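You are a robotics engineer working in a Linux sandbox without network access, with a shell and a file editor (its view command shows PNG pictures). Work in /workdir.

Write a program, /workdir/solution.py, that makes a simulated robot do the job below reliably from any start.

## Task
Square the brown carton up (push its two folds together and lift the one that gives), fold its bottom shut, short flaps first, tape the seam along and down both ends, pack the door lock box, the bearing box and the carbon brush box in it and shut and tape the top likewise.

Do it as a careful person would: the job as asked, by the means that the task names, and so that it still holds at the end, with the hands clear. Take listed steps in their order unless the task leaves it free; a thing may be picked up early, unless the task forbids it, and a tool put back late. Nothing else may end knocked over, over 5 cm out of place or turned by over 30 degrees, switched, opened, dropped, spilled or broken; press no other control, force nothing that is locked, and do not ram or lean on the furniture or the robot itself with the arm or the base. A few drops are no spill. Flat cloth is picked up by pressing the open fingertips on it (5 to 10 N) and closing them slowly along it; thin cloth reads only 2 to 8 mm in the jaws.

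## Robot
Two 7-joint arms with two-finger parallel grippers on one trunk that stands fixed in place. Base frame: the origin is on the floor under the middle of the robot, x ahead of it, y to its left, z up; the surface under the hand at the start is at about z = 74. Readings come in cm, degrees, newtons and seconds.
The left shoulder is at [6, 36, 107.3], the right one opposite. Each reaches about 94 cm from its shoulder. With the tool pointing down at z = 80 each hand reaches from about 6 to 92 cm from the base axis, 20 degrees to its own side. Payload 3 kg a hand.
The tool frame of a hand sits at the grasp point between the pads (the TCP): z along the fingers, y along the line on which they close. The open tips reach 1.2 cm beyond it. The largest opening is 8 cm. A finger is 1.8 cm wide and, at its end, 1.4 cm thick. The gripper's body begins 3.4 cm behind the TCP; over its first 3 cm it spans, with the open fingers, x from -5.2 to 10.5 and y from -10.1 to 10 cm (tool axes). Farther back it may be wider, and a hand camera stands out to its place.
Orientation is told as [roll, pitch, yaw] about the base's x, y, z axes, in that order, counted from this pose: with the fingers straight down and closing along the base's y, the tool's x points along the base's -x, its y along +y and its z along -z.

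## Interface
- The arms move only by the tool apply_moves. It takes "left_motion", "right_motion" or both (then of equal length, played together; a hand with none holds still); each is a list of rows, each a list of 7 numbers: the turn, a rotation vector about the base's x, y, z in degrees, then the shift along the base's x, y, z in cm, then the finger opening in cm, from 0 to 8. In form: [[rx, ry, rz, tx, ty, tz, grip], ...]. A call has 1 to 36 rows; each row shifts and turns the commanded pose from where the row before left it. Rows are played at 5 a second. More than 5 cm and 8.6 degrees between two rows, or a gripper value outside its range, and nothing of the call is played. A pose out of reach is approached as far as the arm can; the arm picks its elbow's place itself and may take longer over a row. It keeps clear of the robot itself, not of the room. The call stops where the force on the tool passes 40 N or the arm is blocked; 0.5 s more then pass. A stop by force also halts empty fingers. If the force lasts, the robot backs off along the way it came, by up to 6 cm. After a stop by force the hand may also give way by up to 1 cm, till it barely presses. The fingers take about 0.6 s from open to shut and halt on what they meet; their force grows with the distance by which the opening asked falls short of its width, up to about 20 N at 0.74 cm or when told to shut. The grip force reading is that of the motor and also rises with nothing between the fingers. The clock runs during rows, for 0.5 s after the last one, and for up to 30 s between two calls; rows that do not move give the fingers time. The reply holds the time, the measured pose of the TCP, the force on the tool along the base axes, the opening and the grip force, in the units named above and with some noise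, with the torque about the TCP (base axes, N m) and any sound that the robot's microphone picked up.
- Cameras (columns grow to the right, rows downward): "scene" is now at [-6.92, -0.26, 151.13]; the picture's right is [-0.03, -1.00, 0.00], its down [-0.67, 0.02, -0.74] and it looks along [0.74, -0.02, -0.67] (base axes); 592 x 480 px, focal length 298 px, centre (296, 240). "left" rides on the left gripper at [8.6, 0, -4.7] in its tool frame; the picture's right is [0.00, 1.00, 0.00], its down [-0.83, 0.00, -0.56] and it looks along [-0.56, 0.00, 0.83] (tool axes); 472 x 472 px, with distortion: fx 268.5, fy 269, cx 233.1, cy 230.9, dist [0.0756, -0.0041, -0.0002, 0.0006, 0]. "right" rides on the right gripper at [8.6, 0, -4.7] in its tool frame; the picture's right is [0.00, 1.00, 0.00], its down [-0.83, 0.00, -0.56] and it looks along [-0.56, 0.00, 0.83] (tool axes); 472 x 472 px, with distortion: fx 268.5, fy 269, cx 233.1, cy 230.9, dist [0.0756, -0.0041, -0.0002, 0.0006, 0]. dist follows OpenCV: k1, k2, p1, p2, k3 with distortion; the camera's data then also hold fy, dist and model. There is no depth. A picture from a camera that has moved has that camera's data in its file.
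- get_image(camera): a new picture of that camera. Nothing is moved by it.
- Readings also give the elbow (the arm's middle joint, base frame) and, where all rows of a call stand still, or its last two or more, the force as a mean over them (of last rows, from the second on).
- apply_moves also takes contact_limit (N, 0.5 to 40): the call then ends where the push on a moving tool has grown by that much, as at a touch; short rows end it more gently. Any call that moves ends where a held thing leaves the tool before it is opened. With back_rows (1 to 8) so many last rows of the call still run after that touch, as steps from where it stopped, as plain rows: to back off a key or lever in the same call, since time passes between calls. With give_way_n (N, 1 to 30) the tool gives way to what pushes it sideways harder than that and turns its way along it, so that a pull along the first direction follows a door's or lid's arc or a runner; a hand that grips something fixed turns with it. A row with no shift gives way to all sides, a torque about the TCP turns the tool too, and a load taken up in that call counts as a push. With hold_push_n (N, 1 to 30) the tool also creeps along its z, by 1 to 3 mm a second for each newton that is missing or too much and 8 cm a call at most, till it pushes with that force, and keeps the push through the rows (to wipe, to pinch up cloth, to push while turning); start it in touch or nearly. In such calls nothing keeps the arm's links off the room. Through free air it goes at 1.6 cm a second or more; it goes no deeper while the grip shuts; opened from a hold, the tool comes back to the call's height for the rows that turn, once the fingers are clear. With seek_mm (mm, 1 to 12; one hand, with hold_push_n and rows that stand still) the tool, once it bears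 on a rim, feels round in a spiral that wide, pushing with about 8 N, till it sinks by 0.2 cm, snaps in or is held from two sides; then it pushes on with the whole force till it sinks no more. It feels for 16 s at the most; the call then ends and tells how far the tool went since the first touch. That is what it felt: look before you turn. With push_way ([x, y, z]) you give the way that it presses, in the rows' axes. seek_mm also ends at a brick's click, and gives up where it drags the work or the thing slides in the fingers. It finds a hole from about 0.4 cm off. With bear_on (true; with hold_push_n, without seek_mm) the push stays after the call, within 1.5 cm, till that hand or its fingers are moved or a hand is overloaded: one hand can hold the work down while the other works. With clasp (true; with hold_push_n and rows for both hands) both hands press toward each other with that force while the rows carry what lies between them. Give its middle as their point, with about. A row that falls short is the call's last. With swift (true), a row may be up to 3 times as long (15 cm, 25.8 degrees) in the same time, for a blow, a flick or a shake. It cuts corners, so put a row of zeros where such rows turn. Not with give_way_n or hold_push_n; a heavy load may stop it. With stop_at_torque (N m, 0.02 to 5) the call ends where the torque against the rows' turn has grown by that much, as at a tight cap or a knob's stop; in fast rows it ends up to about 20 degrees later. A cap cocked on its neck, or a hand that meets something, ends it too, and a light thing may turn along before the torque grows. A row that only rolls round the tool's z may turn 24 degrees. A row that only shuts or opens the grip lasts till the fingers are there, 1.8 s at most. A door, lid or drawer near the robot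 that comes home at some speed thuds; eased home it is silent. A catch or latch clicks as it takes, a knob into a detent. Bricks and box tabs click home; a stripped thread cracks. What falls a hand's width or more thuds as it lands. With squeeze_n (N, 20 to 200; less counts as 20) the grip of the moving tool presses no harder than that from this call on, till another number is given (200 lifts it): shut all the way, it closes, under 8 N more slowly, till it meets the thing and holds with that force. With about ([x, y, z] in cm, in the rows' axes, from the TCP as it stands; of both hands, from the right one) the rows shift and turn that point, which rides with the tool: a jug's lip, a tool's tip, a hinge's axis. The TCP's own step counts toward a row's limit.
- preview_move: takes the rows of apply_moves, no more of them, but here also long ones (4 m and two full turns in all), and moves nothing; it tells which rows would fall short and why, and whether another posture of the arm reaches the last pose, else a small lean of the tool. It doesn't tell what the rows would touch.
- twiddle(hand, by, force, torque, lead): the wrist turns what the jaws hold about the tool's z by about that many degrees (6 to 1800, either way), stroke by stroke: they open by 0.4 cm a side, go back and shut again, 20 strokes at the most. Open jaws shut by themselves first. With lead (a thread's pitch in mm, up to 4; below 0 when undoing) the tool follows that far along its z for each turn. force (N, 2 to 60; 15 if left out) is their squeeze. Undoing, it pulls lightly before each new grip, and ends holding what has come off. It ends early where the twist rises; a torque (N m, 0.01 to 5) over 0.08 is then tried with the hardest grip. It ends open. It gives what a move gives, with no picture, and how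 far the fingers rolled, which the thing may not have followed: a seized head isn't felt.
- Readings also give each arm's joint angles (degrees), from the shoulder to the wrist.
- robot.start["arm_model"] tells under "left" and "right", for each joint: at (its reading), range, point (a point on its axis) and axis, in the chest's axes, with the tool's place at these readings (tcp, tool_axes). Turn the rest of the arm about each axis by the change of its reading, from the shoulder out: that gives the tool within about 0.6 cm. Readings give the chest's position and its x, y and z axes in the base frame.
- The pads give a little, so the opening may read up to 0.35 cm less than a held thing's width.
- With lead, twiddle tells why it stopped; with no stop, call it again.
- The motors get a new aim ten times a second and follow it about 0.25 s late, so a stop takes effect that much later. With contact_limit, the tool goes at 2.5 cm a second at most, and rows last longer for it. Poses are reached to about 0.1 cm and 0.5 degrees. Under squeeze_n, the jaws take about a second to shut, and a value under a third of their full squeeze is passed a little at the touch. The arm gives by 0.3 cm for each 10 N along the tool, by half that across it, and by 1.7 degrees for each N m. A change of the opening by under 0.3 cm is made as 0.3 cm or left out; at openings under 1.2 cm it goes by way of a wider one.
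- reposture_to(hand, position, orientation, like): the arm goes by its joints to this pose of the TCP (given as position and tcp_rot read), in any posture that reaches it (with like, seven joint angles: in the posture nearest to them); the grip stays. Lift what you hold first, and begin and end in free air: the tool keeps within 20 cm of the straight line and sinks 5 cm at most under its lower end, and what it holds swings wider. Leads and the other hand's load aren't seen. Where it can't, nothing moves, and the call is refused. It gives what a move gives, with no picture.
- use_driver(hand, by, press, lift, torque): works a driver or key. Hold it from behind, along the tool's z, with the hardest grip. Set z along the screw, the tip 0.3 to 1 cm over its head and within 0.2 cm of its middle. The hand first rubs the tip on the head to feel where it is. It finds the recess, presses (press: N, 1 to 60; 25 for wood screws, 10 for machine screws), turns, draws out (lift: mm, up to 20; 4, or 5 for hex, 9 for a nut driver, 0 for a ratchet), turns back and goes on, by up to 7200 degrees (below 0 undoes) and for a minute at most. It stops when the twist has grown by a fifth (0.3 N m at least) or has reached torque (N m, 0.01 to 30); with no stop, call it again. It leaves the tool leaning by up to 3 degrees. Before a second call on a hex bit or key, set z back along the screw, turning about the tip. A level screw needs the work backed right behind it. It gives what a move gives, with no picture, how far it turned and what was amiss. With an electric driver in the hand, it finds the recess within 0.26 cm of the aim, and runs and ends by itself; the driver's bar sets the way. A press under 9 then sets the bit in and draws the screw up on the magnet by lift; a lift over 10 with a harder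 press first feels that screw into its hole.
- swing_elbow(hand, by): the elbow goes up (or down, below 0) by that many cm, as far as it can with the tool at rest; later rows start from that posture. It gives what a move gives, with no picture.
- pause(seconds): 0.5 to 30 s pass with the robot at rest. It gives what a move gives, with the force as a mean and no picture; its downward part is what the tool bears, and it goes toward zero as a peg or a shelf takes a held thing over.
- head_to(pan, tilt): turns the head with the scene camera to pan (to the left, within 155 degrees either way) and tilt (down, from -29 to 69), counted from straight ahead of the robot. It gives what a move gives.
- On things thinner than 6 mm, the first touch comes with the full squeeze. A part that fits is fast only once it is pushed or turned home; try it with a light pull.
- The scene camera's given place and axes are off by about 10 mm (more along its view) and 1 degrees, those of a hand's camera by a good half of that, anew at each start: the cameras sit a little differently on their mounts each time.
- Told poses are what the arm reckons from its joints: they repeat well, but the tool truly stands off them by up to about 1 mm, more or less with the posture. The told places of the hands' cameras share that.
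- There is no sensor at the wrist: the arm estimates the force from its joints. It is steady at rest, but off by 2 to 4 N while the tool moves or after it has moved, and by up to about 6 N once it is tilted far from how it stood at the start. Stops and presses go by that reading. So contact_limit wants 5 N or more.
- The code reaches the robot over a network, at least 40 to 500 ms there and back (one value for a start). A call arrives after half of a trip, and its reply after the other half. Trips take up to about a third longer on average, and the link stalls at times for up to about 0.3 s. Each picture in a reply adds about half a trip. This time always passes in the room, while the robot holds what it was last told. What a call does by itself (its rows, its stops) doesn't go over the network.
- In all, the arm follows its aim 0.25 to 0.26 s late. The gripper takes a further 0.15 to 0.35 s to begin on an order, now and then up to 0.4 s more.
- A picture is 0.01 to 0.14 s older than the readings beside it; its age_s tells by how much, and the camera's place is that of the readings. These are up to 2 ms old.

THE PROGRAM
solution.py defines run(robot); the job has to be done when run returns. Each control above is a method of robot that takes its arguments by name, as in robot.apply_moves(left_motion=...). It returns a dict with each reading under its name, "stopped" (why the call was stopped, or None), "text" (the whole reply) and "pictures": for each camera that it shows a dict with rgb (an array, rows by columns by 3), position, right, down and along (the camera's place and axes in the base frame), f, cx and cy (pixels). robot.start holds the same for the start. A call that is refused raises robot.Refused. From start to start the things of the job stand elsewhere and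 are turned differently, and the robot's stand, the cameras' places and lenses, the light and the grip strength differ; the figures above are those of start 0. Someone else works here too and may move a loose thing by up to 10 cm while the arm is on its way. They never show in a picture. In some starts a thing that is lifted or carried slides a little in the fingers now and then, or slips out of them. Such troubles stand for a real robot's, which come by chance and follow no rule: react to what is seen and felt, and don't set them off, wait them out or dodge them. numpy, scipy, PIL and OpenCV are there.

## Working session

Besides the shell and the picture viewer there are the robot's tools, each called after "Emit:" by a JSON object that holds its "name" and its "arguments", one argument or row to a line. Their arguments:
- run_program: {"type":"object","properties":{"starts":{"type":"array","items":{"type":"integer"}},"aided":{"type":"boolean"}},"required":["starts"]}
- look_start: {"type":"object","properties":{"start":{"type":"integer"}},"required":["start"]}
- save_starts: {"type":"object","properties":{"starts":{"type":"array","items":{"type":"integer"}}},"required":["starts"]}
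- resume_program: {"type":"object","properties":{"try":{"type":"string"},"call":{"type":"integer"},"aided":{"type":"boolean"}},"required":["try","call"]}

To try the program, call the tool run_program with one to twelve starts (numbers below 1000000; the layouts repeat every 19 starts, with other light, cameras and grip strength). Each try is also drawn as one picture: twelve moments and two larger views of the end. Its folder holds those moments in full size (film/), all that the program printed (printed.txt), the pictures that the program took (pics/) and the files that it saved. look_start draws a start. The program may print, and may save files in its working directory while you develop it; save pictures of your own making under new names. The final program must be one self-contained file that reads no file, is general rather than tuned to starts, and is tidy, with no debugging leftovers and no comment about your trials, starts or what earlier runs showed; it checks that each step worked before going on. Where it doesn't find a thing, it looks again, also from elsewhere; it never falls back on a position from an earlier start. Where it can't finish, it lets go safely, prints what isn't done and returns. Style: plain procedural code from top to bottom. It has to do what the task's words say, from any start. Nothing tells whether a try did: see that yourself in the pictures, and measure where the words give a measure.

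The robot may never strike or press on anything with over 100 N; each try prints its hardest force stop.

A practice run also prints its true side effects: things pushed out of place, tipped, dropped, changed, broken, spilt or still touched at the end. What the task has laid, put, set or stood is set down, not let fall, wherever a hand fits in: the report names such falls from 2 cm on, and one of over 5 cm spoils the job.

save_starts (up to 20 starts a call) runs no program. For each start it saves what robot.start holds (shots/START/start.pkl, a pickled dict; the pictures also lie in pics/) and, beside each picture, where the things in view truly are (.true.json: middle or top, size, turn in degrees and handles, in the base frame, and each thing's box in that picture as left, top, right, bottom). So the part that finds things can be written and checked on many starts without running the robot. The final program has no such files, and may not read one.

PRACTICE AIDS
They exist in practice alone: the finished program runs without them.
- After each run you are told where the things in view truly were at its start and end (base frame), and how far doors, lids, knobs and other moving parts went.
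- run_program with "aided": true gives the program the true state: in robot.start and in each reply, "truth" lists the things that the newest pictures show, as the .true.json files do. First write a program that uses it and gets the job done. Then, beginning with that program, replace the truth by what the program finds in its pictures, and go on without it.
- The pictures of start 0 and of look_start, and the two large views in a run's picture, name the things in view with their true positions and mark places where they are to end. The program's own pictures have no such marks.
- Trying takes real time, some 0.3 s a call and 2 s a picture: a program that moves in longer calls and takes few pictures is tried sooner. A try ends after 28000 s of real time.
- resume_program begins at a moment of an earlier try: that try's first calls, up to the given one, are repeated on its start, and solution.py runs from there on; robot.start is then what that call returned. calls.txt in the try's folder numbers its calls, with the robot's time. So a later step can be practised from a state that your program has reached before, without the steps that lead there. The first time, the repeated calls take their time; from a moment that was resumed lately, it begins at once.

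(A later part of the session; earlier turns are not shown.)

```bash
cd /workdir/dev; cat p/a_head.py
```

```text
"""Square up a flat carton, tape its bottom, pack three boxes in it and tape its top.

Lengths are in cm and angles in degrees. A pose is (position, rotation matrix, finger opening).
A site is (position on the floor, yaw): a frame with x away from the robot and y to its left.
"""
import cv2
import numpy as np
from scipy.ndimage import map_coordinates
from scipy.optimize import least_squares
from scipy.spatial.transform import Rotation

X, Y, Z = np.eye(3)
BASE = (np.zeros(3), 0.0)
SIDE = {'left': 1, 'right': -1}
TABLE = 74.0
SAFE = 108.0                                # tool height that clears the carton with its flaps up
REACH = 78.5                                # level distance from a shoulder for an upright tool
CAMERA = np.array([8.6, 0.0, -4.7])         # hand camera in the tool frame
FINGER_ROW = 305                            # picture row below which the fingers hide things

LONG, SHORT = 10.15, 7.2                    # from the carton's middle to its end and side walls
BOARD, WALL, FLAP = 0.35, 10.1, 7.1         # board thickness, wall height, flap length
BOTTOM_RIM, TOP_RIM = 91.2, 84.25           # height of the long flaps' hinges, bottom up and top up
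FLARE = -50.0                               # lean of the top flaps once they are bent out of the way
FLARED = (25.3, 31.2)                       # the carton's size along x and y with those flaps out
ALONG, ACROSS = np.eye(3), np.array([Y, -X, Z]).T   # the carton with its length along x and along y
BOXES = {'door lock box': (9.2, 5.2, 4.0), 'bearing box': (5.2, 5.2, 2.0), 'carbon brush box': (7.5, 4.0, 2.6)}
HUB = (7.15, 2.7, 79.2)                     # top of the tape roll's hub on the gun's site
ROLLER = np.array([-17.9, -3.5, -1.0])      # the held gun's roller in the tool frame
MID_YAW = 33.0                              # tool yaw in the middle of the wrist's range
GUN_LEAN = 12.0                             # lean of the hand at which the gun's handle rests against it

# Each thing's tint against the table's, and how far it may stray sideways from that.
COLOURS = {'carton': ((0.165, 0.18), 0.4), 'tape gun': ((0.9, -0.02), 0.22), 'door lock box': ((-0.25, -0.42), 0.45),
           'bearing box': ((0.14, 0.85), 0.17), 'carbon brush box': ((0.7, -0.02), 0.22), 'tape': ((0.42, 0.7), 0.25)}

state = {}


class Trouble(Exception):
    """A step did not work."""


class Slipped(Trouble):
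    """A held thing left the fingers."""


# ---------------------------------------------------------------- geometry

def cos(angle):
    return np.cos(np.radians(angle))


def sin(angle):
    return np.sin(np.radians(angle))


def unit(vector):
    return np.asarray(vector, float) / np.linalg.norm(vector)


def turn_about(axis, angle):
    return Rotation.from_rotvec(unit(axis) * angle, degrees=True).as_matrix()


def rotz(angle):
    return np.array([[cos(angle), -sin(angle), 0], [sin(angle), cos(angle), 0], [0, 0, 1]])


def wrap(angle, period=360):
    return (angle + period / 2) % period - period / 2


def axes(z, x):
    """Tool rotation with the fingers along z and the camera's side toward x."""
    z = unit(z)
    x = unit(x - z * (np.asarray(x) @ z))
    return np.column_stack([x, np.cross(z, x), z])


def upright(yaw=0.0, lean=0.0):
    """Fingers down, the camera's side at the back, leaning forward by lean."""
    return rotz(yaw) @ axes([sin(lean), 0, -cos(lean)], -X)


def yaw_of(rotation):
    """A tool's yaw, counted within the range that the wrist turns through."""
    return wrap(np.degrees(np.arctan2(-rotation[0, 1], rotation[1, 1])) - MID_YAW) + MID_YAW


def pose(point, rotation, opening, part=(0, 0, 0)):
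    """The pose that brings a part of the tool to a point."""
    return np.asarray(point, float) - rotation @ np.asarray(part, float), rotation, opening


def raised(target, by):
    return target[0] + Z * by, target[1], target[2]


def opened(target, opening):
    return target[0], target[1], opening


def site_at(x, y, yaw):
    return np.array([x, y, 0.0]), float(yaw)


def point_on(site, point):
    return site[0] + np.asarray(point, float) @ rotz(site[1]).T


def pose_on(site, target):
    return point_on(site, target[0]), rotz(site[1]) @ target[1], target[2]


def between(site, goal, share):
    return site[0] + (goal[0] - site[0]) * share, site[1] + (goal[1] - site[1]) * share


def apart(site, other):
    return np.linalg.norm((site[0] - other[0])[:2])


def stretch(hand, point):
    """Level distance of a point from a hand's shoulder."""
    return np.hypot(point[0] - 6, point[1] - 36 * SIDE[hand])


def bearing(hand, point):
    """Heading of a point from a hand's shoulder."""
    return np.degrees(np.arctan2(point[1] - 36 * SIDE[hand], point[0] - 6))


def gap_to(points, site, size):
    """Least level distance of points from a rectangle, below 0 inside it."""
    over = np.abs((np.atleast_2d(points) - site[0]) @ rotz(site[1]))[:, :2] - np.array(size[:2]) / 2
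    return (np.linalg.norm(np.maximum(over, 0), axis=1) + np.minimum(over.max(axis=1), 0)).min()


def footprint(site, size):
    steps = np.linspace(-0.5, 0.5, 5)
    return point_on(site, [[a * size[0], b * size[1], 0] for a in steps for b in steps])


# ---------------------------------------------------------------- moving

def measured(hand):
    reply = state['reply']
    rotation = Rotation.from_euler('xyz', reply[hand + '_tcp_rot'], degrees=True).as_matrix() @ upright()
    return np.array(reply[hand + '_position'], float), rotation, state[hand][2]


def push(hand):
    return np.array(state['reply'][hand + '_wrist_force'], float)


def width(hand):
    return state['reply'][hand + '_gripper_width']


def wait(seconds):
    state['reply'] = state['robot'].pause(seconds=seconds)


def go(left=None, right=None, site=BASE, step=3.5, turn=7.5, **options):
    """Move through lists of poses given on a site. Tells whether a touch ended the move early."""
    paths = {hand: [state[hand]] + [pose_on(site, p) for p in path]
             for hand, path in (('left', left), ('right', right)) if path}
    rows = {hand: [] for hand in paths}
    for i in range(1, len(left or right) + 1):
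        legs = {hand: (Rotation.from_matrix(path[i][1] @ path[i - 1][1].T).as_rotvec(degrees=True),
                       path[i][0] - path[i - 1][0], path[i][2]) for hand, path in paths.items()}
        count = max(1, *(int(np.ceil(max(np.linalg.norm(spin) / turn, np.linalg.norm(shift) / step) - 1e-6))
                         for spin, shift, _ in legs.values()))
        for hand, (spin, shift, opening) in legs.items():
            rows[hand] += [[*map(float, spin / count), *map(float, shift / count), float(opening)]] * count
    stopped, state['heard'] = None, ''
    for first in range(0, max(map(len, rows.values())), 36):
        motions = {hand + '_motion': hand_rows[first:first + 36] for hand, hand_rows in rows.items()}
        state['reply'] = state['robot'].apply_moves(**motions, **options)
        state['heard'] += str(state['reply'].get('heard') or '')
        stopped = state['reply']['stopped']
        if stopped:
            break
    missed = 0
    for hand, path in paths.items():
        state[hand] = path[-1]
        missed = max(missed, np.linalg.norm(measured(hand)[0] - path[-1][0]))
    if stopped or missed > 2.5 or 'hold_push_n' in options:
        for hand in SIDE if stopped else paths:
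            state[hand] = measured(hand)
    if stopped and 'left the tool' in stopped:
        raise Slipped('a held thing slipped from the fingers')
    if stopped and 'as much as was asked' not in stopped:
        raise Trouble(stopped)
    if not stopped and missed > 2.5 and 'hold_push_n' not in options:
        raise Trouble('a hand fell %.0f cm short of its aim' % missed)
    return bool(stopped)


def go_both(pairs, site, **options):
    return go([pair[0] for pair in pairs], [pair[1] for pair in pairs], site, **options)


def travel(left=None, right=None, site=BASE, height=SAFE):
    """Bring hands that are in free air to poses: up to a clear height, across and down."""
    paths = {}
    for hand, target in (('left', left), ('right', right)):
        if target:
            start = state[hand] = measured(hand)
            target = pose_on(site, target)
            high, yaws = raised(start, max(0, height - start[0][2])), (yaw_of(start[1]), yaw_of(target[1]))
            unwound = pose(high[0], upright(np.mean(yaws)), high[2]) if np.ptp(yaws) > 170 else high
            paths[hand] = [high, unwound, raised(target, max(0, height - target[0][2])), target]
    go(**paths, step=4.5)


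def elbows_up(*hands, allowed=60):
    """Keep the arms in the posture that leaves their wrists the most room."""
    for hand in hands:
        joints = state['reply'][hand + '_joint angles']
        if abs(joints[2]) > allowed:
            try:
                state['reply'] = state['robot'].reposture_to(
                    hand=hand, position=list(state['reply'][hand + '_position']), orientation=list(state['reply'][hand + '_tcp_rot']),
                    like=[wrap(joints[0] + joints[2]), -10, 0, 120, 0, 60, joints[6]])
            except state['robot'].Refused:
                state['reply'] = state['robot'].swing_elbow(hand=hand, by=25)
            print('   elbow', hand, joints, state['reply'][hand + '_joint angles'], state['reply'][hand + '_elbow'], state['reply']['time'])
            state[hand] = measured(hand)


def rest_pose(hand):
    return pose([44, 40 * SIDE[hand] - 5, SAFE], upright(), 8)


def grip(hand, opening, squeeze=200):
    go(**{hand: [opened(state[hand], opening)] * 3}, squeeze_n=squeeze)


def set_down(hand, target):
    """Lower a held thing until it bears on something or the hand is at a pose, and let it go."""
    go(**{hand: [target]}, step=0.4, contact_limit=8 if hand == 'left' else 12)
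    let_go(hand)


def let_go(hand, rise=12):
    free = opened(state[hand], min(8, max(5, width(hand) + 1.8)))
    go(**{hand: [free] * 4 + [raised(free, rise)]}, step=2.5)


def back_off():
    """After a trouble: set down what is held and draw both hands back and up."""
    for hand in SIDE:
        try:
            point, rotation, opening = state[hand] = measured(hand)
            if opening == 0 and width(hand) > 0.15:
                set_down(hand, raised(state[hand], TABLE + 1.7 - point[2] if width(hand) > 1.5 else 0))
            elif point[2] < SAFE - 8:
                clear = pose(point - 4 * rotation[:, 2] + Z, rotation, opening)
                go(**{hand: [clear, raised(clear, 8)]}, step=2)
        except Trouble as trouble:
            print(trouble)


def attempt(action, *arguments):
    """Tells whether an action went through. If not, the hands back off."""
    try:
        action(*arguments)
        return True
    except Trouble as trouble:
        print(trouble)
        back_off()
        return False


def gaze(target, heading, distance, lean=0.0, opening=8):
    """The pose from which a hand's camera has a target clear of the fingers in its picture."""
    rotation = upright(heading, lean)
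    return pose(target, rotation, opening, CAMERA + distance * np.array([-sin(24), 0, cos(24)]))


def gaze_from_shoulder(hand, target, distance, aside):
    """A gaze turned aside from the line from the shoulder, leaning forward as much as the reach asks."""
    views = [gaze(target, bearing(hand, target) + aside, distance, lean) for lean in range(0, 41, 5)]
    return next((view for view in views if stretch(hand, view[0] - 22 * view[1][:, 2]) < REACH - 6), views[-1])
```

```bash
cd /workdir/dev; cat p/v1.py p/v2.py
```

```text
# ---------------------------------------------------------------- pictures

def picture(hand):
    """A new picture. Its tint, the logs of red over green and of green over blue, is blind to shadows."""
    view = dict(state['robot'].get_image(camera=hand)['pictures'][hand], hand=hand)
    logs = np.log(cv2.GaussianBlur(view['rgb'].astype(np.float32), (0, 0), 0.7) + 3)
    view['tint'] = logs[..., :2] - logs[..., 1:]
    return view


def camera(view):
    """The camera's place and axes, corrected for the way it sits on its mount."""
    told = np.column_stack([view['right'], view['down'], view['along']])
    mount = state['mount'][view['hand']]
    return view['position'] + told @ mount[:3], told @ Rotation.from_rotvec(mount[3:], degrees=True).as_matrix()


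def project(view, points):
    place, rotation = camera(view)
    local = (points - place) @ rotation
    x, y = np.moveaxis(np.clip(local[..., :2] / np.maximum(local[..., 2:], 0.1), -2, 2), -1, 0)
    k1, k2, p1, p2, k3 = view['dist']
    r2 = x * x + y * y
    gain = 1 + r2 * (k1 + r2 * (k2 + r2 * k3)) + 2 * (p1 * y + p2 * x)
    return np.stack([(x * gain + p2 * r2) * view['f'] + view['cx'], (y * gain + p1 * r2) * view['fy'] + view['cy']], -1)


def sample(image, pixels):
    """An image's values at pixels; NaN outside it and where the fingers are."""
    rows, columns = pixels[..., 1], pixels[..., 0]
    values = map_coordinates(image, [rows, columns], order=1, cval=np.nan)
    return np.where(rows < FINGER_ROW, values, np.nan)


def tint_at(view, points):
    return np.stack([sample(view['tint'][..., layer], project(view, points)) for layer in (0, 1)], -1)


def table_tint(views):
    """The tint of the bare table, which is paler than the carton that covers part of it."""
    points = np.array([[x, y, TABLE] for x in range(66, 89, 2) for y in range(-64, 23, 2)], float)
    tints = np.concatenate([tint_at(view, points) for view in views])
    tints = tints[np.isfinite(tints[:, 0])]
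    tint = np.percentile(tints, 25, axis=0)
    for _ in range(3):
        tint = np.median(tints[np.linalg.norm(tints - tint, axis=1) < 0.08], axis=0)
    return tint


def likeness(view, colour):
    """How far each pixel's tint has gone from the table's toward a colour, from 0 to 1."""
    (a, b), spread = COLOURS[colour]
    tint = view['tint'] - state['table tint'][view['hand']]
    along, across = tint @ [a, b] / (a * a + b * b), np.abs(tint @ [-b, a]) / (a * a + b * b)
    like = np.clip(along, 0, 1) * np.clip(3 - 2 * across / (spread * np.maximum(along, 1)), 0, 1)
    like = like.astype(np.float32)
    if colour == 'carton':
        return like
    # The other things are convex and bear white labels, which are filled in.
    blobs = cv2.morphologyEx((like > 0.5).astype(np.uint8), cv2.MORPH_CLOSE, np.ones((5, 5), np.uint8))
    filled = np.zeros(like.shape, np.float32)
    for contour in cv2.findContours(blobs, cv2.RETR_EXTERNAL, cv2.CHAIN_APPROX_SIMPLE)[0]:
        cv2.fillConvexPoly(filled, cv2.convexHull(contour), 1)
    return filled


# ---------------------------------------------------------------- shapes, as arrays of four-cornered faces

def block(low, high):
    corners = np.array([[x, y, z] for x in (low[0], high[0]) for y in (low[1], high[1]) for z in (low[2], high[2])], float)
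    return corners[[[0, 1, 3, 2], [4, 5, 7, 6], [0, 1, 5, 4], [2, 3, 7, 6], [0, 2, 6, 4], [1, 3, 7, 5]]]


def box_shape(size):
    return block([-size[0] / 2, -size[1] / 2, TABLE], [size[0] / 2, size[1] / 2, TABLE + size[2]])


def gun_shape(hub_up=True):
    """Its red parts: the handle and the hub of the roll. Upside down, its side plate hides much of both."""
    angles = np.linspace(0, 360, 19) if hub_up else np.linspace(25, 155, 9)
    rim = HUB + 3.6 * np.column_stack([cos(angles), sin(angles), 0 * angles])
    hub = [[HUB if hub_up else (rim[0] + rim[-1]) / 2, *rim[i:i + 3]] for i in range(0, len(rim) - 1, 2)]
    if hub_up:
        return np.concatenate([block([-11.5, -1.05, TABLE + 0.9], [1.1, 1.05, TABLE + 4.1]), hub])
    return np.concatenate([block([-11.5, -1.05, TABLE + 2], [-2.5, 1.05, TABLE + 3.2]), hub]) * [1, -1, 1]


def roll_shape(turn):
    """The gun's tape, from the roll to the roller, turned from standing on edge with the roller straight ahead."""
    rim = [[5.4 * cos(angle), 0, 5.4 * sin(angle)] for angle in np.linspace(70, 290, 7)] + [[13, 0, -1.2], [13, 0, 1.2]]
    left, right = (np.array(rim + rim[:2]) + Y * y for y in (2.4, -2.4))
    faces = np.array([[left[i], left[i + 1], right[i + 1], right[i]] for i in range(9)]
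                     + [[side[8], *side[i:i + 3]] for side in (left, right) for i in (0, 2, 4, 6)]) @ turn.T
    return faces + Z * (TABLE + 0.1 - faces[..., 2].min())


def flat_shape():
    return block([-12.1, -23.8, TABLE], [12.1, 9.8, TABLE + 0.8])


def carton_shape(rim, leans, turn, skew):
    """The squared carton, turned from having its length along x. Its upper flaps lean inward, short ones first."""
    faces = [[[a * LONG, b * SHORT, TABLE] for a, b in ((1, 1), (1, -1), (-1, -1), (-1, 1))]]
    walls = [(side, LONG, SHORT, rim - BOARD) for side in (X, -X)] + [(side, SHORT, LONG, rim) for side in (Y, -Y)]
    for (side, half, breadth, hinge), lean in zip(walls, leans):
        foot, knee, along = side * half + Z * TABLE, side * half + Z * hinge, np.cross(Z, side)
        tip, wide, narrow = knee + turn_about(along, -lean) @ Z * FLAP, along * breadth, along * (breadth - BOARD)
        faces += [[foot - wide, foot + wide, knee + wide, knee - wide], [knee - narrow, knee + narrow, tip + narrow, tip - narrow]]
    faces = (np.array(faces) - Z * (rim - WALL / 2)) @ turn.T
    leaning = int(turn[2, 2] < 0.5)
    faces[..., leaning] += faces[..., leaning + 1] * sin(skew)
    return faces + Z * (TABLE - faces[..., 2].min())


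def edge_points(faces, count=10):
    shares = (np.arange(count)[:, None] + 0.5) / count
    return faces[:, :, None] + shares * (np.roll(faces, -1, axis=1) - faces)[:, :, None]


def cover(view, faces, zoom=1):
    """The pixels that faces hide."""
    mask = np.zeros(np.array(view['tint'].shape[:2]) * zoom, np.uint8)
    for face in project(view, np.concatenate([faces[:, :, None], edge_points(faces)], axis=2)):
        cv2.fillPoly(mask, [np.round(face.reshape(-1, 2) * zoom * 8).astype(np.int32)], 1, shift=3)
    return mask


def outline(view, faces):
    """Which edge points lie on the outline in a picture, its outward normals there and their shares of its length."""
    pixels = project(view, edge_points(faces))
    steps = np.gradient(pixels, axis=2).reshape(-1, 2)
    pixels, lengths = pixels.reshape(-1, 2), np.linalg.norm(steps, axis=1) + 1e-6
    normals = steps[:, ::-1] * [1, -1] / lengths[:, None]
    mask = cover(view, faces, 3)
    ahead, behind = (map_coordinates(mask, (3 * (pixels + way * normals)).T[::-1], order=0, mode='nearest') for way in (1.2, -1.2))
    chosen = np.flatnonzero(ahead != behind)
    return chosen, (normals * (1.0 - 2 * ahead[:, None]))[chosen], lengths[chosen]


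def search(views, colour, shape, guess, shift, spin):
    """The site on a grid around a guess at which a shape's outline has the colour inside it and not outside."""
    offsets = np.arange(-shift, shift + 0.1)
    shifts = np.array([[x, y, 0] for x in offsets for y in offsets])
    reaches = [0.7 * view['f'] / np.linalg.norm(guess[0] + Z * TABLE - view['position']) for view in views]
    likes = [cv2.GaussianBlur(likeness(view, colour), (0, 0), reach / 3) for view, reach in zip(views, reaches)]
    step = np.degrees(1 / np.abs(shape[..., :2]).max())
    best = 0, guess
    for yaw in guess[1] + step * np.arange(-round(spin / step), round(spin / step) + 1):
        faces, scores = point_on((guess[0], yaw), shape), np.zeros(len(shifts))
        for view, like, reach in zip(views, likes, reaches):
            chosen, normals, lengths = outline(view, faces)
            if len(chosen):
                picks = np.searchsorted(np.cumsum(lengths), np.linspace(0.01, 0.99, 60) * lengths.sum())
                pixels = project(view, edge_points(faces).reshape(-1, 3)[chosen[picks]] + shifts[:, None])
                outward = reach * normals[picks]
                scores += np.nansum(sample(like, pixels - outward) - sample(like, pixels + outward), axis=1)
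        if scores.max() > best[0]:
            best = scores.max(), (guess[0] + shifts[scores.argmax()], yaw)
    return best[1]


def fit_outlines(views, colours, faces_at, start, slack):
    """Adjust numbers, each by about its slack, until the things that they place match their outlines in the pictures.

    Gives the numbers and the share of the outlines that is borne out.
    """
    likes = [(thing, view, likeness(view, colour)) for thing, colour in enumerate(colours) for view in views]
    fit = start = np.array(start, float)
    for reach in (9, 7, 5, 4, 3):
        things, marks, borne, whole = faces_at(fit), [], 0, 1e-6
        for thing, view, like in likes:
            chosen, normals, lengths = outline(view, things[thing])
            pixels = project(view, edge_points(things[thing]).reshape(-1, 3)[chosen])
            profiles = sample(like, pixels[:, None] + np.arange(-reach, reach + 1)[:, None] * normals[:, None])
            drops = profiles[:, 0] - profiles[:, -1]
            good = np.isfinite(profiles).all(axis=1) & (drops > 0.4)
            offsets = (profiles[good] - profiles[good, -1:]).sum(axis=1) / drops[good] - reach - 0.5
            marks.append((thing, view, chosen[good], normals[good], pixels[good] + offsets[:, None] * normals[good],
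                          np.sqrt(lengths[good] / 10) * drops[good]))
            borne += lengths[good][np.abs(offsets) < 2].sum()
            whole += np.where(np.isfinite(drops), lengths, 0.5 * lengths).sum()

        def misses(trial):
            points = [edge_points(faces).reshape(-1, 3) for faces in faces_at(trial)]
            return np.concatenate([weights * ((project(view, points[thing][chosen]) - pixels) * normals).sum(axis=1)
                                   for thing, view, chosen, normals, pixels, weights in marks] + [(trial - start) / slack])

        fit = least_squares(misses, fit, loss='soft_l1', f_scale=reach / 6, x_scale='jac', max_nfev=10).x
    return fit, borne / whole


def locate(views, colour, shape_of, guess, shift, spin, slack=()):
    """Find a thing within a shift and a spin of a guess. Its shape may give in further ways, each by about its slack.

    Gives its site and the share of its outline that is borne out.
    """
    site = search(views, colour, shape_of(*np.zeros(len(slack))), guess, shift, spin)
    fit, share = fit_outlines(views, [colour], lambda fit: [point_on(site_at(*fit[:3]), shape_of(*fit[3:]))],
                              [*site[0][:2], site[1], *np.zeros(len(slack))], [3, 3, 20, *slack])
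    return site_at(*fit[:3]), share, fit[3:]


def calibrate(views, things):
    """Correct the cameras' mounts, so that all pictures agree on where things of known shape lie."""
    def faces_at(fit):
        state['mount'] = dict(zip(SIDE, fit[:12].reshape(2, 6)))
        return [point_on(site_at(*place), shape) for place, (_, shape, _) in zip(fit[12:].reshape(-1, 3), things)]

    places = [[*site[0][:2], site[1]] for _, _, site in things]
    fit, _ = fit_outlines(views, [thing[0] for thing in things], faces_at, np.r_[np.zeros(12), np.ravel(places)],
                          [0.4] * 12 + [3, 3, 20] * len(things))
    faces_at(fit)


def table_edges(views):
    """The table's front and left edges."""
    xs, ys = np.arange(44, 90, 0.25), np.arange(-50, 64, 0.25)
    points = np.stack(np.broadcast_arrays(xs[:, None], ys, TABLE), -1)
    strays = np.array([np.linalg.norm(tint_at(view, points) - state['table tint'][view['hand']], axis=2) for view in views])
    hits, looks = (strays < 0.08).sum(axis=0), np.isfinite(strays).sum(axis=0) + 1e-6
    front = np.argmax(hits[:, ys < 20].sum(axis=1) > 0.35 * looks[:, ys < 20].sum(axis=1))
    off_table = (ys > 15) & (hits[front:].sum(axis=0) < 0.25 * looks[front:].sum(axis=0))
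    return xs[front], min([ys[-1], *ys[off_table]])


# ---------------------------------------------------------------- finding things

def survey():
    """Look over the table from several sides, find all things and choose the spot to work on."""
    shapes = {'carton': flat_shape(), 'tape gun': gun_shape(), **{name: box_shape(size) for name, size in BOXES.items()}}
    areas = {'carton': (SIDE, site_at(72, -15, 0), 18, 50), 'tape gun': (['right'], site_at(76, -55, 10), 20, 55),
             **{name: (['left'], site_at(73, 14, 0), 26, 90) for name in BOXES}}
    for wider in (0, 8, 16):
        views = []
        for heading, distance, lean in ((-55, 42, 15), (-15, 34, 25), (45, 42, 15), (-5, 52, 5)):
            travel(*[gaze([74, 25 * side - 15 + side * wider / 2, TABLE], heading, distance, lean) for side in (1, -1)], height=98)
            views += [picture(hand) for hand in SIDE]
        state['mount'] = {hand: np.zeros(6) for hand in SIDE}
        state['table tint'] = {hand: table_tint([view for view in views if view['hand'] == hand]) for hand in SIDE}
        views_of = {name: [view for view in views if view['hand'] in area[0]][-4:] for name, area in areas.items()}
        sites = {name: search(views_of[name], name, shapes[name], middle, shift + wider, spin + 2 * wider)
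                 for name, (_, middle, shift, spin) in areas.items()}
        sites = {name: locate(views_of[name], name, lambda: shapes[name], site, 0, 0)[0] for name, site in sites.items()}
        calibrate(views, [(name, shapes[name], site) for name, site in sites.items()])
        found = {name: max((locate([view], name, lambda: shapes[name], site, 0, 0) for view in views_of[name]), key=lambda fit: fit[1])
                 for name, site in sites.items()}
        missing = [name for name, fit in found.items() if fit[1] < 0.6]
        if not missing:
            break
    else:
        raise Trouble('not found: ' + ', '.join(missing))
    elbows_up(*SIDE)
    state['edge'], state['left edge'] = table_edges(views)
    state['carton'], state['gun'] = found['carton'][0], found['tape gun'][0]
    state['on table'] = {name: (found[name][0], size) for name, size in BOXES.items()}
    state['on table']['carton'] = ((point_on(state['carton'], [0, -7, 0]), state['carton'][1]), (24.3, 34))
    beside_gun = point_on(state['gun'], [[7, 9.5, 0], [-12, 2, 0], [19, -2, 0]])[:, 1].max() + 33
    state['spot'] = site_at(np.clip(70, state['edge'] + 10, state['edge'] + 12.5),
                            max(beside_gun, min(-6, state['left edge'] - 44)), 0)


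def on_table(points, margin):
    return points[:, 0].min() > state['edge'] + margin and points[:, 1].max() < state['left edge'] - margin


def find(hand, name, shapes, guess, distance, spin):
    """Look at a thing where it was last. If it is not seen there, look from farther off and from other sides.

    Gives its site and which of the shapes it has, the first being the likeliest.
    """
    for aside, farther in ((0, 0), (0, 6), (-30, 12), (30, 12), (0, 18), (0, 3)):
        middle = point_on(guess, shapes[0].mean(axis=(0, 1)))
        travel(**{hand: gaze_from_shoulder(hand, middle, distance + farther, aside)}, height=distance + 64)
        views = [picture(hand)]
        fits = [locate(views, name, lambda: shape, guess, 13 + farther, spin) for shape in shapes]
        best = max(range(len(shapes)), key=lambda k: fits[k][1] + 0.06 * (k == 0))
        site, share, _ = fits[best]
        if share > 0.68 and apart(site, guess) < 12:
            return site, best
        if share > 0.45:
            guess = site
    raise Trouble('the %s is not to be seen' % name)


def still_at(hand, name, shape, site, least=0.5):
    """A last look from where the hand hovers. A site that was doubted and then found again is trusted."""
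    found, share, _ = locate([picture(hand)], name, lambda: shape, site, 0, 0)
    doubted = state.pop('doubted', BASE)
    if (share > least and apart(found, site) < 0.8) or apart(doubted, site) < 0.4:
        return True
    state['doubted'] = site
    return False


def find_box(name):
    """Its site and its size as it lies, on whichever face that is."""
    site, size = state['on table'][name]
    sizes = [(*sorted(np.delete(size, up), reverse=True), size[up]) for up in (2, 1, 0)]
    site, which = find('left', name, [box_shape(size) for size in sizes], site, 28, 90)
    state['on table'][name] = site, sizes[which]
    return state['on table'][name]


def find_gun():
    """Its site and whether it lies with the hub up."""
    (place, yaw), which = find('right', 'tape gun', [gun_shape(True), gun_shape(False)], state['gun'], 34, 180)
    state['gun'] = place, wrap(yaw)
    return state['gun'], which == 0


def find_roll():
    """The site of the gun's roll of tape, and whether the gun stands on it."""
    views = []
    for aside in (-30, 30):
        travel(right=gaze_from_shoulder('right', state['gun'][0] + Z * (TABLE + 3), 46, aside), height=98)
        views.append(picture('right'))
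    turns = turn_about(X, 90), turn_about(Y, -50), turn_about(Y, 20)
    fits = [locate(views, 'tape', lambda: roll_shape(turn), state['gun'], 24, 180) for turn in turns]
    best = max(range(len(fits)), key=lambda k: fits[k][1])
    site, share, _ = fits[best]
    if share < 0.3 or gap_to(site[0], state['carton'], (2 * LONG, 2 * SHORT)) < 1:
        raise Trouble('the roll of tape is not to be seen')
    state['gun'] = site
    return site, best > 0


def find_flat():
    state['carton'], _ = find('right', 'carton', [flat_shape()], state['carton'], 42, 40)
    return state['carton']


def find_carton(*forms, hands=SIDE, least=0.7):
    """Find the squared carton and tell which form it has: its rim, the leans of its short and long flaps, its turn."""
    def fit(rim, short, long, turn):
        site, share, gives = locate(views, 'carton', lambda *gives: carton_shape(rim, np.add([short, short, long, long], gives[:4]), turn, gives[4]),
                                    state['carton'], 12, 15 + farther, (6, 6, 6, 6, 3))
        return share - max(0, np.abs(gives).max() - 12) / 50, site

    for heading, farther in ((55, 0), (40, 5), (70, 10)):
        middle = state['carton'][0] + Z * (max(forms[0][0], 84) - 4)
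        travel(**{hand: gaze(middle, -heading * SIDE[hand], 45 + farther, 12) for hand in hands})
        elbows_up(*hands)
        views = state['views'] = [picture(hand) for hand in hands]
        (score, site), form = max(((fit(*form), form) for form in forms), key=lambda pair: pair[0][0])
        if score > least:
            state['carton'], state['form'] = site, form
            return form
    raise Trouble('the carton is not seen in the shape that it should have')


def box_is_packed(name, site):
    view = picture('left')
    mouth = point_on(site, [[[a * SHORT, b * LONG, TOP_RIM] for a, b in ((1, 1), (1, -1), (-1, -1), (-1, 1))]])
    return (likeness(view, name) * cover(view, mouth))[:FINGER_ROW].sum() > 600


def held_pixels(hand, name):
    """Where a held thing shows in the hand's picture. The gun's handle is so near that it is partly black."""
    view = picture(hand)
    if name in BOXES:
        return likeness(view, name) > 0.5
    red = view['tint'][..., 0] - state['table tint'][hand][0] > 0.5
    return (red | (view['rgb'].max(axis=2) < 25))[:FINGER_ROW]


def has_slid(hand, name):
    now, before = held_pixels(hand, name), state['as gripped']
    print('  seat', name, before.mean().round(3), ((now & before).sum() / (now | before).sum()).round(3))
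    return (now & before).sum() < (0.75 if name in BOXES else 0.9) * (now | before).sum()


def tape_holds(rim):
    """Whether the carton is shut, with tape on both sides of the seam all along and down the near end."""
    travel(right=gaze([-LONG, 0, rim - 3], 10, 24, 32), site=state['carton'], height=rim + 12)
    end_view = picture('right')
    find_carton((rim, 90, 90, ALONG), (rim, 88, 38, ALONG))
    site, views = state['carton'], state['views'] + [end_view]
    line = [[x, 0, rim + 0.2] for x in range(-9, 10, 2)] + [[-LONG - 0.2, 0, rim - depth] for depth in (1, 2, 3)]
    on, beside = (point_on(site, [line + Y * y, line - Y * y]) for y in (0.9, 4.5))
    contrasts = np.nan_to_num([np.linalg.norm(tint_at(view, on) - tint_at(view, beside), axis=2) for view in views])
    print('tape', np.round(contrasts.max(axis=0).min(axis=0) * 100))
    return contrasts.max(axis=0).min() > 0.18
```

```bash
cd /workdir/dev; sed -n 1,370p p/c_steps.py
```

```text
# ---------------------------------------------------------------- the boxes

def lift(hand, name, held):
    """Lift a gripped thing a little and tell whether it still sits as it was gripped. If not, it is let go."""
    state['as gripped'] = held_pixels(hand, name)
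    try:
        go(**{hand: [raised(held, 4.5)]}, step=1)
        if not has_slid(hand, name):
            return True
        print('the %s slid in the fingers' % name)
        set_down(hand, held)
    except Slipped:
        print('the %s slipped from the fingers' % name)
        let_go(hand)
    return False


def box_grips(box, obstacles):
    """Upright grips on a box, the best first."""
    site, size = box
    grips = []
    for quarter in range(4):
        length, across = (size[0], size[1]) if quarter % 2 == 0 else (size[1], size[0])
        yaw = wrap(site[1] + 90 * quarter)
        if across > 6 or not -125 <= yaw <= 85:
            continue
        for shift in (0, -0.2 * length, 0.2 * length):
            for opening in (min(8, across + 2.6), across + 1.2):
                point = point_on((site[0], yaw), [shift, 0, max(TABLE + 1.7, TABLE + size[2] - 1.2)])
                fingers = point_on((point, yaw), [[x, side * (opening / 2 + y), 0]
                                                  for x in (-0.9, 0.9) for y in (0, 1, 2) for side in (-1, 1)])
                room = min([1.0] + [gap_to(fingers, *other) for other in obstacles])
                cost = abs(yaw + 20) / 400 + abs(shift) / 8 - opening / 6 - room
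                if stretch('left', point) <= REACH:
                    grips.append((cost, pose(point, upright(yaw), opening)))
    return [target for _, target in sorted(grips, key=lambda pair: pair[0])]


def end_grips(box, obstacles):
    """Leaning grips on one end of a long box; once the tool is upright, the other end hangs low."""
    site, size = box
    grips = []
    for opening in (size[1] + 2.4, size[1] + 1.4):
        for yaw in (wrap(site[1]), wrap(site[1] + 180)):
            point = point_on((site[0], yaw), [size[0] / 2 - 1.6, 0, TABLE + size[2] - 0.6])
            rotation = upright(yaw, -22)
            fingers = point_on((point, yaw), [[x, side * (opening / 2 + y), 0] for x in (-1, 2) for y in (0, 2) for side in (-1, 1)])
            clear = all(gap_to(fingers, *other) > 0.2 for other in obstacles)
            if size[0] > 9 and clear and -135 <= yaw <= 90 and stretch('left', point - 22 * rotation[:, 2]) <= REACH - 2:
                grips.append(pose(point, rotation, opening))
    return grips


def others(name):
    return [thing for other, thing in state['on table'].items() if other != name]


def slide(hand, press, site, goal):
    """Press the fingertips on a light thing at a pose on its site and slide it to another site."""
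    go(**{hand: [raised(press, 1.0)]}, site=site, step=2)
    go(**{hand: [raised(press, -0.6)]}, site=site, step=0.2, contact_limit=6)
    press = raised(press, state[hand][0][2] - press[0][2])
    go(**{hand: [pose_on(between(site, goal, share), press) for share in np.linspace(0, 1, 9)]},
       step=1.2, turn=3, hold_push_n=7, push_way=[0, 0, -1])
    go(**{hand: [raised(state[hand], 5)]}, step=2)


def draw_box(name, heading, far):
    """Reach out to a box along a heading and draw it back that far, where there is room."""
    site, size = state['on table'][name]
    start = (site[0], heading)
    goals = [(site[0] - rotz(heading + aside) @ X * far / cos(aside), heading) for aside in (0, -25, 25, -45, 45)]
    spaces = [(footprint((goal[0], site[1]), size), goal) for goal in goals]
    _, goal = max(spaces, key=lambda space: (on_table(space[0], 1), min([2.0] + [gap_to(space[0], *other) for other in others(name)])))
    press = pose([0, 0, TABLE + size[2]], upright(0, 30), 1.0, (0.9, 0, 1.2))
    travel(left=raised(press, 4), site=goal, height=95)
    go(left=[raised(press, 4)], site=start, step=2)
    slide('left', press, start, goal)
    state['on table'][name] = ((goal[0], site[1]), size)


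def take_box(name, *kinds):
    """Take a box by the first kind of grip that it offers, and lift it a little. Gives the grip."""
    for _ in range(10):
        site, size = find_box(name)
        grips = [target for grips_of in kinds for target in grips_of((site, size), others(name))]
        if 'carton' not in state['on table'] and gap_to(site[0], state['carton'], FLARED) < 9:
            draw_box(name, -90, state['carton'][0][1] + 28 - site[0][1])
            continue
        if not grips:
            draw_box(name, bearing('left', site[0]), max(2, stretch('left', site[0]) - REACH + 3))
            continue
        target = grips[0]
        travel(left=raised(target, 8), height=88)
        if not still_at('left', name, box_shape(size), site):
            continue
        go(left=[raised(target, 3)])
        if go(left=[target], step=0.5, contact_limit=12):
            go(left=[raised(target, 8)])
            continue
        grip('left', 0)
        if min(abs(width('left') - side) for side in size[:2]) > 0.7:
            go(left=[target] * 3 + [raised(target, 8)])
        elif lift('left', name, opened(target, 0)):
            return opened(target, 0)
    raise Trouble('the %s could not be gripped' % name)


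def lost_box(name):
    """It is to be looked for under the hand."""
    print('the %s slipped from the fingers' % name)
    site, size = state['on table'][name]
    state['on table'][name] = (site_at(*state['left'][0][:2], site[1]), size)
    let_go('left')


def out_of_the_way(site, size):
    corners = footprint(site, size)
    local = (corners - state['spot'][0]) @ rotz(state['spot'][1])
    return local[:, 1].min() >= 29 or local[:, 0].min() >= 23


def parking_site(name):
    """A free place near the table's front edge, beside the room that the hands need at the carton."""
    size = state['on table'][name][1]
    best = None
    for x in np.arange(-8, 24, 1.0):
        for y in np.arange(31, 48, 1.0):
            for yaw in (0, 90):
                site = (point_on(state['spot'], [x, y, 0]), state['spot'][1] + yaw)
                corners = footprint(site, size)
                if stretch('left', site[0]) > REACH - 2 or not out_of_the_way(site, size) or not on_table(corners, 1.5):
                    continue
                room = min([4.2] + [gap_to(corners, *other) for other in others(name)])
                cost = x + 0.2 * y + yaw / 90 - 20 * room
                if room > 0.8 and (best is None or cost < best[0]):
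                    best = cost, site
    if best is None:
        raise Trouble('there is no room to put the %s aside' % name)
    return best[1]


def put_aside(name):
    for _ in range(4):
        goal = parking_site(name)
        held = take_box(name, box_grips)
        site, size = state['on table'][name]
        swing = wrap(goal[1] - site[1] + yaw_of(held[1]) + 30, 180) - yaw_of(held[1]) - 30
        local = (held[0] - site[0], held[1], 0)
        way = [pose_on(between((site[0], 0), (goal[0], swing), share), local) for share in np.linspace(0, 1, 4)]
        try:
            go(left=[raised(point, 4.7) for point in way], step=3)
            if width('left') < 1:
                raise Slipped()
            set_down('left', raised(way[-1], -0.1))
            state['on table'][name] = (goal, size)
            return
        except Slipped:
            lost_box(name)
    raise Trouble('the %s could not be put aside' % name)


def make_room():
    names = sorted(BOXES, key=lambda name: -state['on table'][name][0][0][1])
    names.sort(key=lambda name: stretch('left', state['on table'][name][0][0]) > REACH - 0.5)
    for name in names:
        if not out_of_the_way(*state['on table'][name]):
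            put_aside(name)
    travel(left=rest_pose('left'), height=95)


def lower_into_carton(name, held):
    """Set the held box on the pile in the middle, or beside it where the pile would get too high."""
    site, size = state['on table'][name]
    by_its_end, hanging = held[1][2, 2] > -0.99, held[0][2] - TABLE
    ahead = 2.4 if by_its_end else 0.9 - (held[0] - site[0]) @ held[1][:, 0]
    for aside, lowest in ((0, 80.35 if by_its_end else 80.45), (5.4, 81.2), (-5.4, 81.2)):
        target = pose([ahead, aside, lowest], upright(), 0)
        travel(left=raised(target, 3.5 + hanging), site=state['carton'], height=94 + hanging)
        if width('left') < 1:
            raise Slipped()
        go(left=[target], site=state['carton'], step=0.3, contact_limit=8)
        if by_its_end or state['left'][0][2] - hanging + size[2] < TOP_RIM:
            break
    let_go('left', 96.5 - state['left'][0][2])


def pack(name):
    for _ in range(4):
        held = take_box(name, end_grips, box_grips)
        try:
            lower_into_carton(name, held)
        except Slipped:
            lost_box(name)
            travel(left=pose([1, 0, 96.5], upright(), 8), site=state['carton'], height=97)
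        if box_is_packed(name, state['carton']):
            del state['on table'][name]
            return
    raise Trouble('the %s is not in the carton' % name)


# ---------------------------------------------------------------- squaring the carton up

def bring_flat_carton():
    """Slide the flat carton to the working spot. Its site lies under the middle of its lower wall."""
    middle = np.array([0, -7.0, 0])
    for _ in range(6):
        flat = find_flat()
        if np.abs(flat[0] - state['spot'][0]).max() < 2 and abs(flat[1] - state['spot'][1]) < 7:
            return flat
        start = (point_on(flat, middle), flat[1])
        goal = (point_on(state['spot'], middle), state['spot'][1])
        press = pose([-1, 0, TABLE + 1.0], upright(), 8, (0, 0, 1.2))
        travel(right=raised(press, 5), site=start, height=95)
        slide('right', press, start, goal)
        state['carton'] = state['spot']
    raise Trouble('the flat carton could not be brought into reach')


def open_flat_carton(flat):
    # Squeeze the two folds together; the right one gives and is led up along its arc.
    rotation = axes([0, -sin(4), -cos(4)], Y)

    def squeeze(inward, fold, height):
        return (pose([0, 10 - inward, TABLE + 0.3], rotation, 0, (-0.9, 0, 1.2)),
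                pose([0, -fold + inward, TABLE + height], rotation, 0, (0.9, 0, 1.2)))

    def arc(angle, inward):
        return squeeze(inward, 10 + 14 * cos(angle), 14 * sin(angle) - 0.3)

    wide = squeeze(-1.5, 24, 0.2)
    travel(raised(wide[0], 6), raised(wide[1], 6), flat, height=95)
    if not still_at('left', 'carton', flat_shape(), flat, 0.2):
        raise Trouble('the flat carton has moved')
    go_both([wide], flat, step=1.2)
    go_both([squeeze(0, 24, 0.2)], flat, step=0.4)
    go_both([squeeze(0.2 * i, 24, 0.2 + 0.15 * i) for i in range(1, 9) for _ in range(2)], flat)
    note('squeezed')
    go_both([arc(*step) for step in ((10, 0.9), (15, 0.6), (20, 0.45), (30, 0.35), (40, 0.3), (50, 0.3))], flat, step=0.5)
    note('lifted')
    go(right=[arc(angle, 0)[1] for angle in (40, 30, 20)] + [squeeze(0, 26, 4)[1]], site=flat, step=1)
    go_both([squeeze(-2, 24, 4), (raised(squeeze(-3, 24, 4)[0], 14), raised(squeeze(-3, 24, 4)[1], 10))], flat)
    note('released')

    # With the left hand as a stop, the right one rolls the walls on and past square, since they spring back.
    def stop(y, height=0.3):
        return pose([0, y, TABLE + height], axes([0, -cos(40), -sin(40)], Z), 0, (-0.9, 0, 1.2))

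    def roll(angle, lift, back=0.0):
        fold = 10 + 14 * cos(angle) + BOARD * sin(angle)
        point = [0, -fold + 5.4 - back, TABLE + 0.7 + 14 * sin(angle) + lift]
        return pose(point, axes([0, sin(20), -cos(20)], -X), 4.5, (0, 2.25, 1.2))

    go([pose_on(BASE, (raised(stop(13), 14)[0], upright(), 0)), stop(13, 10)],
       [raised(roll(20, 0, 3), 10), raised(roll(20, 0, 3), 6)], flat)
    go([stop(12.3), stop(10.8)], [roll(20, 0.4, 2.5), roll(20, 0.2, 1.2)], flat, step=1)
    go(right=[roll(20, 0.2)] + [roll(angle, np.interp(angle, [60, 70, 80], [0.1, -0.1, -0.5])) for angle in range(30, 81, 10)]
       + [roll(83, -1.4)], site=flat, step=0.7)
    note('80')
    go(left=[stop(14, 3), stop(22, 22)], site=flat)
    note('alone')
    go(right=[roll(90, -1.4), roll(100, -1.3)], site=flat, step=0.7)
    note('100')
    go(right=[roll(110, -1.0), roll(120, -0.7), roll(128, -0.5), roll(134, -0.5)], site=flat, step=0.7)
    note('over')
    go(right=[roll(angle, -0.3) for angle in (130, 120, 110, 100, 90)] + [roll(90, 3, 1.5), roll(90, 8, 3)], site=flat, step=0.9)


# ---------------------------------------------------------------- turning the carton

def clasp(point, half, roll):
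    """Both hands on the walls that face sideways, that far from a point and rolled about the line between them."""
    up = turn_about(Y, roll) @ Z
    return [pose(point + side * half * Y, axes(-side * cos(25) * Y - sin(25) * up, up), 6, (0.9, 0, 1.2))
            for side in (1, -1)]


def tip_over(site, half, point, roll, ahead, beyond, height):
    """Take the carton between both hands at a point and tip it away from the robot by a quarter turn.

    It is set down that far ahead of the working spot, with the hands that far beyond its middle and at that height.
    """
    point, half = np.array(point, float), half + BOARD / 2
    goal = (point_on(state['spot'], X * (ahead + beyond)), state['spot'][1])
    tight = half - 0.5
    travel(*clasp(point + Z * 10, half + 3.5, roll), site)
    go_both([clasp(point, half + 2.5, roll), clasp(point, half + 0.8, roll)], site, step=2.5)
    go_both([clasp(point, tight, roll)], site, step=0.3)
    note('clasped')
    go_both([clasp(point * [1, 1, 0] + Z * 92, tight, roll)], site, step=1.5)
    go_both([[pose_on(between(site, goal, share), hand) for hand in clasp(point * [1 - share, 1, 0] + Z * 92, tight, roll + 90 * share)]
             for share in np.linspace(0, 1, 19)[1:]], BASE, turn=5.5)
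    state['carton'] = (point_on(state['spot'], X * ahead), state['spot'][1])
    go_both([clasp(Z * (height + 1), tight, roll + 90)], goal, step=1.5)
    go_both([clasp(Z * height, tight, roll + 90), clasp(Z * height, half + 0.8, roll + 90)], goal, step=0.4)
    go_both([clasp(Z * height, half + 2.5, roll + 90), clasp(Z * (height + 10), half + 3.5, roll + 90),
             clasp(Z * SAFE - X * 5, half + 7, -45)], goal)


def centre(site, rim):
    """Take the carton between both hands and slide it back to the working spot."""
    def at(gap, up=0.0):
        return clasp(Z * (rim - 3.5 + up), SHORT + BOARD / 2 + gap, 0)

    travel(*at(3.5, 10), site)
    go_both([at(2.5), at(0.8)], site, step=2.5)
    go_both([at(-0.5)], site, step=0.3)
    go_both([[pose_on(between(site, state['spot'], share), hand) for hand in at(-0.5)] for share in (0.5, 1)], BASE, step=0.6, turn=2)
    go_both([at(2.5), at(3.5, 10)], state['spot'], step=1.5)
    state['carton'] = state['spot']


def spin(site, half, rim, flare, spot):
    """Pinch the near flap and turn the carton on the table until that flap is on the right."""
    def pinch(opening, back=0.0, angle=0.4 * flare):
        along = turn_about(Y, 0.4 * flare) @ Z
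        point = -X * half + Z * rim + turn_about(Y, angle) @ Z * 5.5
        return pose(point + along * back, axes(-along, -Y), opening)

    goal = (spot[0], spot[1] + 90)
    travel(rest_pose('left'), pose_on(site, pinch(5, 7, flare)))
    go(right=[pinch(5, 0, flare), pinch(5)], site=site, step=1.5)
    grip('right', 0)
    if width('right') < 0.1:
        go(right=[pinch(5)] * 3 + [pinch(5, 7)], site=site)
        raise Trouble('the flap was not caught')
    go(right=[raised(pose_on(between(site, goal, share), pinch(0)), 0.1) for share in np.linspace(0, 1, 19)[1:]], turn=5)
    go(right=[pinch(5)] * 3 + [pinch(5, 7)], site=goal)
    state['carton'] = spot


# ---------------------------------------------------------------- the flaps

def on_flaps(half, hinge, angle, radius, lean, up=0.0, gap=0.9):
    """Each hand with its inner finger at the flap on its side, which leans inward by angle."""
    poses = []
    for side in (1, -1):
        out = Y * side
        along, face = Z * cos(angle) - out * sin(angle), out * cos(angle) + Z * sin(angle)
        point = out * half + Z * (hinge + up) + along * radius + face * gap
        poses.append(pose(point, axes(-Z * cos(lean) - out * sin(lean), -X), 8, (0, -side * 4.7, 0.5)))
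    return poses


def raise_flaps(site, half, hinge):
    """Reach under the two flared flaps at the sides and bend them in until they spring back to upright."""
    def at(angle, radius=4.3, up=0.0):
        return clasp(Z * (hinge + radius * cos(angle) + up), half + 0.2 - radius * sin(angle), 0)

    travel(*at(-85, 9, 10), site)
    go_both([at(-85, 9), at(-75, 6)], site, step=2)
    go_both([at(angle) for angle in range(-65, 46, 10)], site, step=1)
    note('raised')
    go_both([at(20), at(-10), at(-40, 6), at(-40, 6, 10)], site, step=1.5)


def fold_short_flaps(site, rim):
    """Fold them far into the carton, so that they spring back to level."""
    def at(angle, up=0.0):
        radius = np.interp(angle, [-50, 0, 90, 170], [6.5, 4, 3, 3.2])
        return on_flaps(LONG, rim - BOARD, angle, radius, np.interp(angle, [-50, 0, 100, 160], [35, 20, 20, 0]), up)

    travel(*at(-30, 8), site)
    go_both([at(-30)], site, step=2)
    go_both([at(angle) for angle in range(-20, 171, 10)], site, step=1)
    note('short in')
    go_both([at(angle) for angle in range(160, 70, -10)] + [at(60, 12)], site, step=1.5)
```

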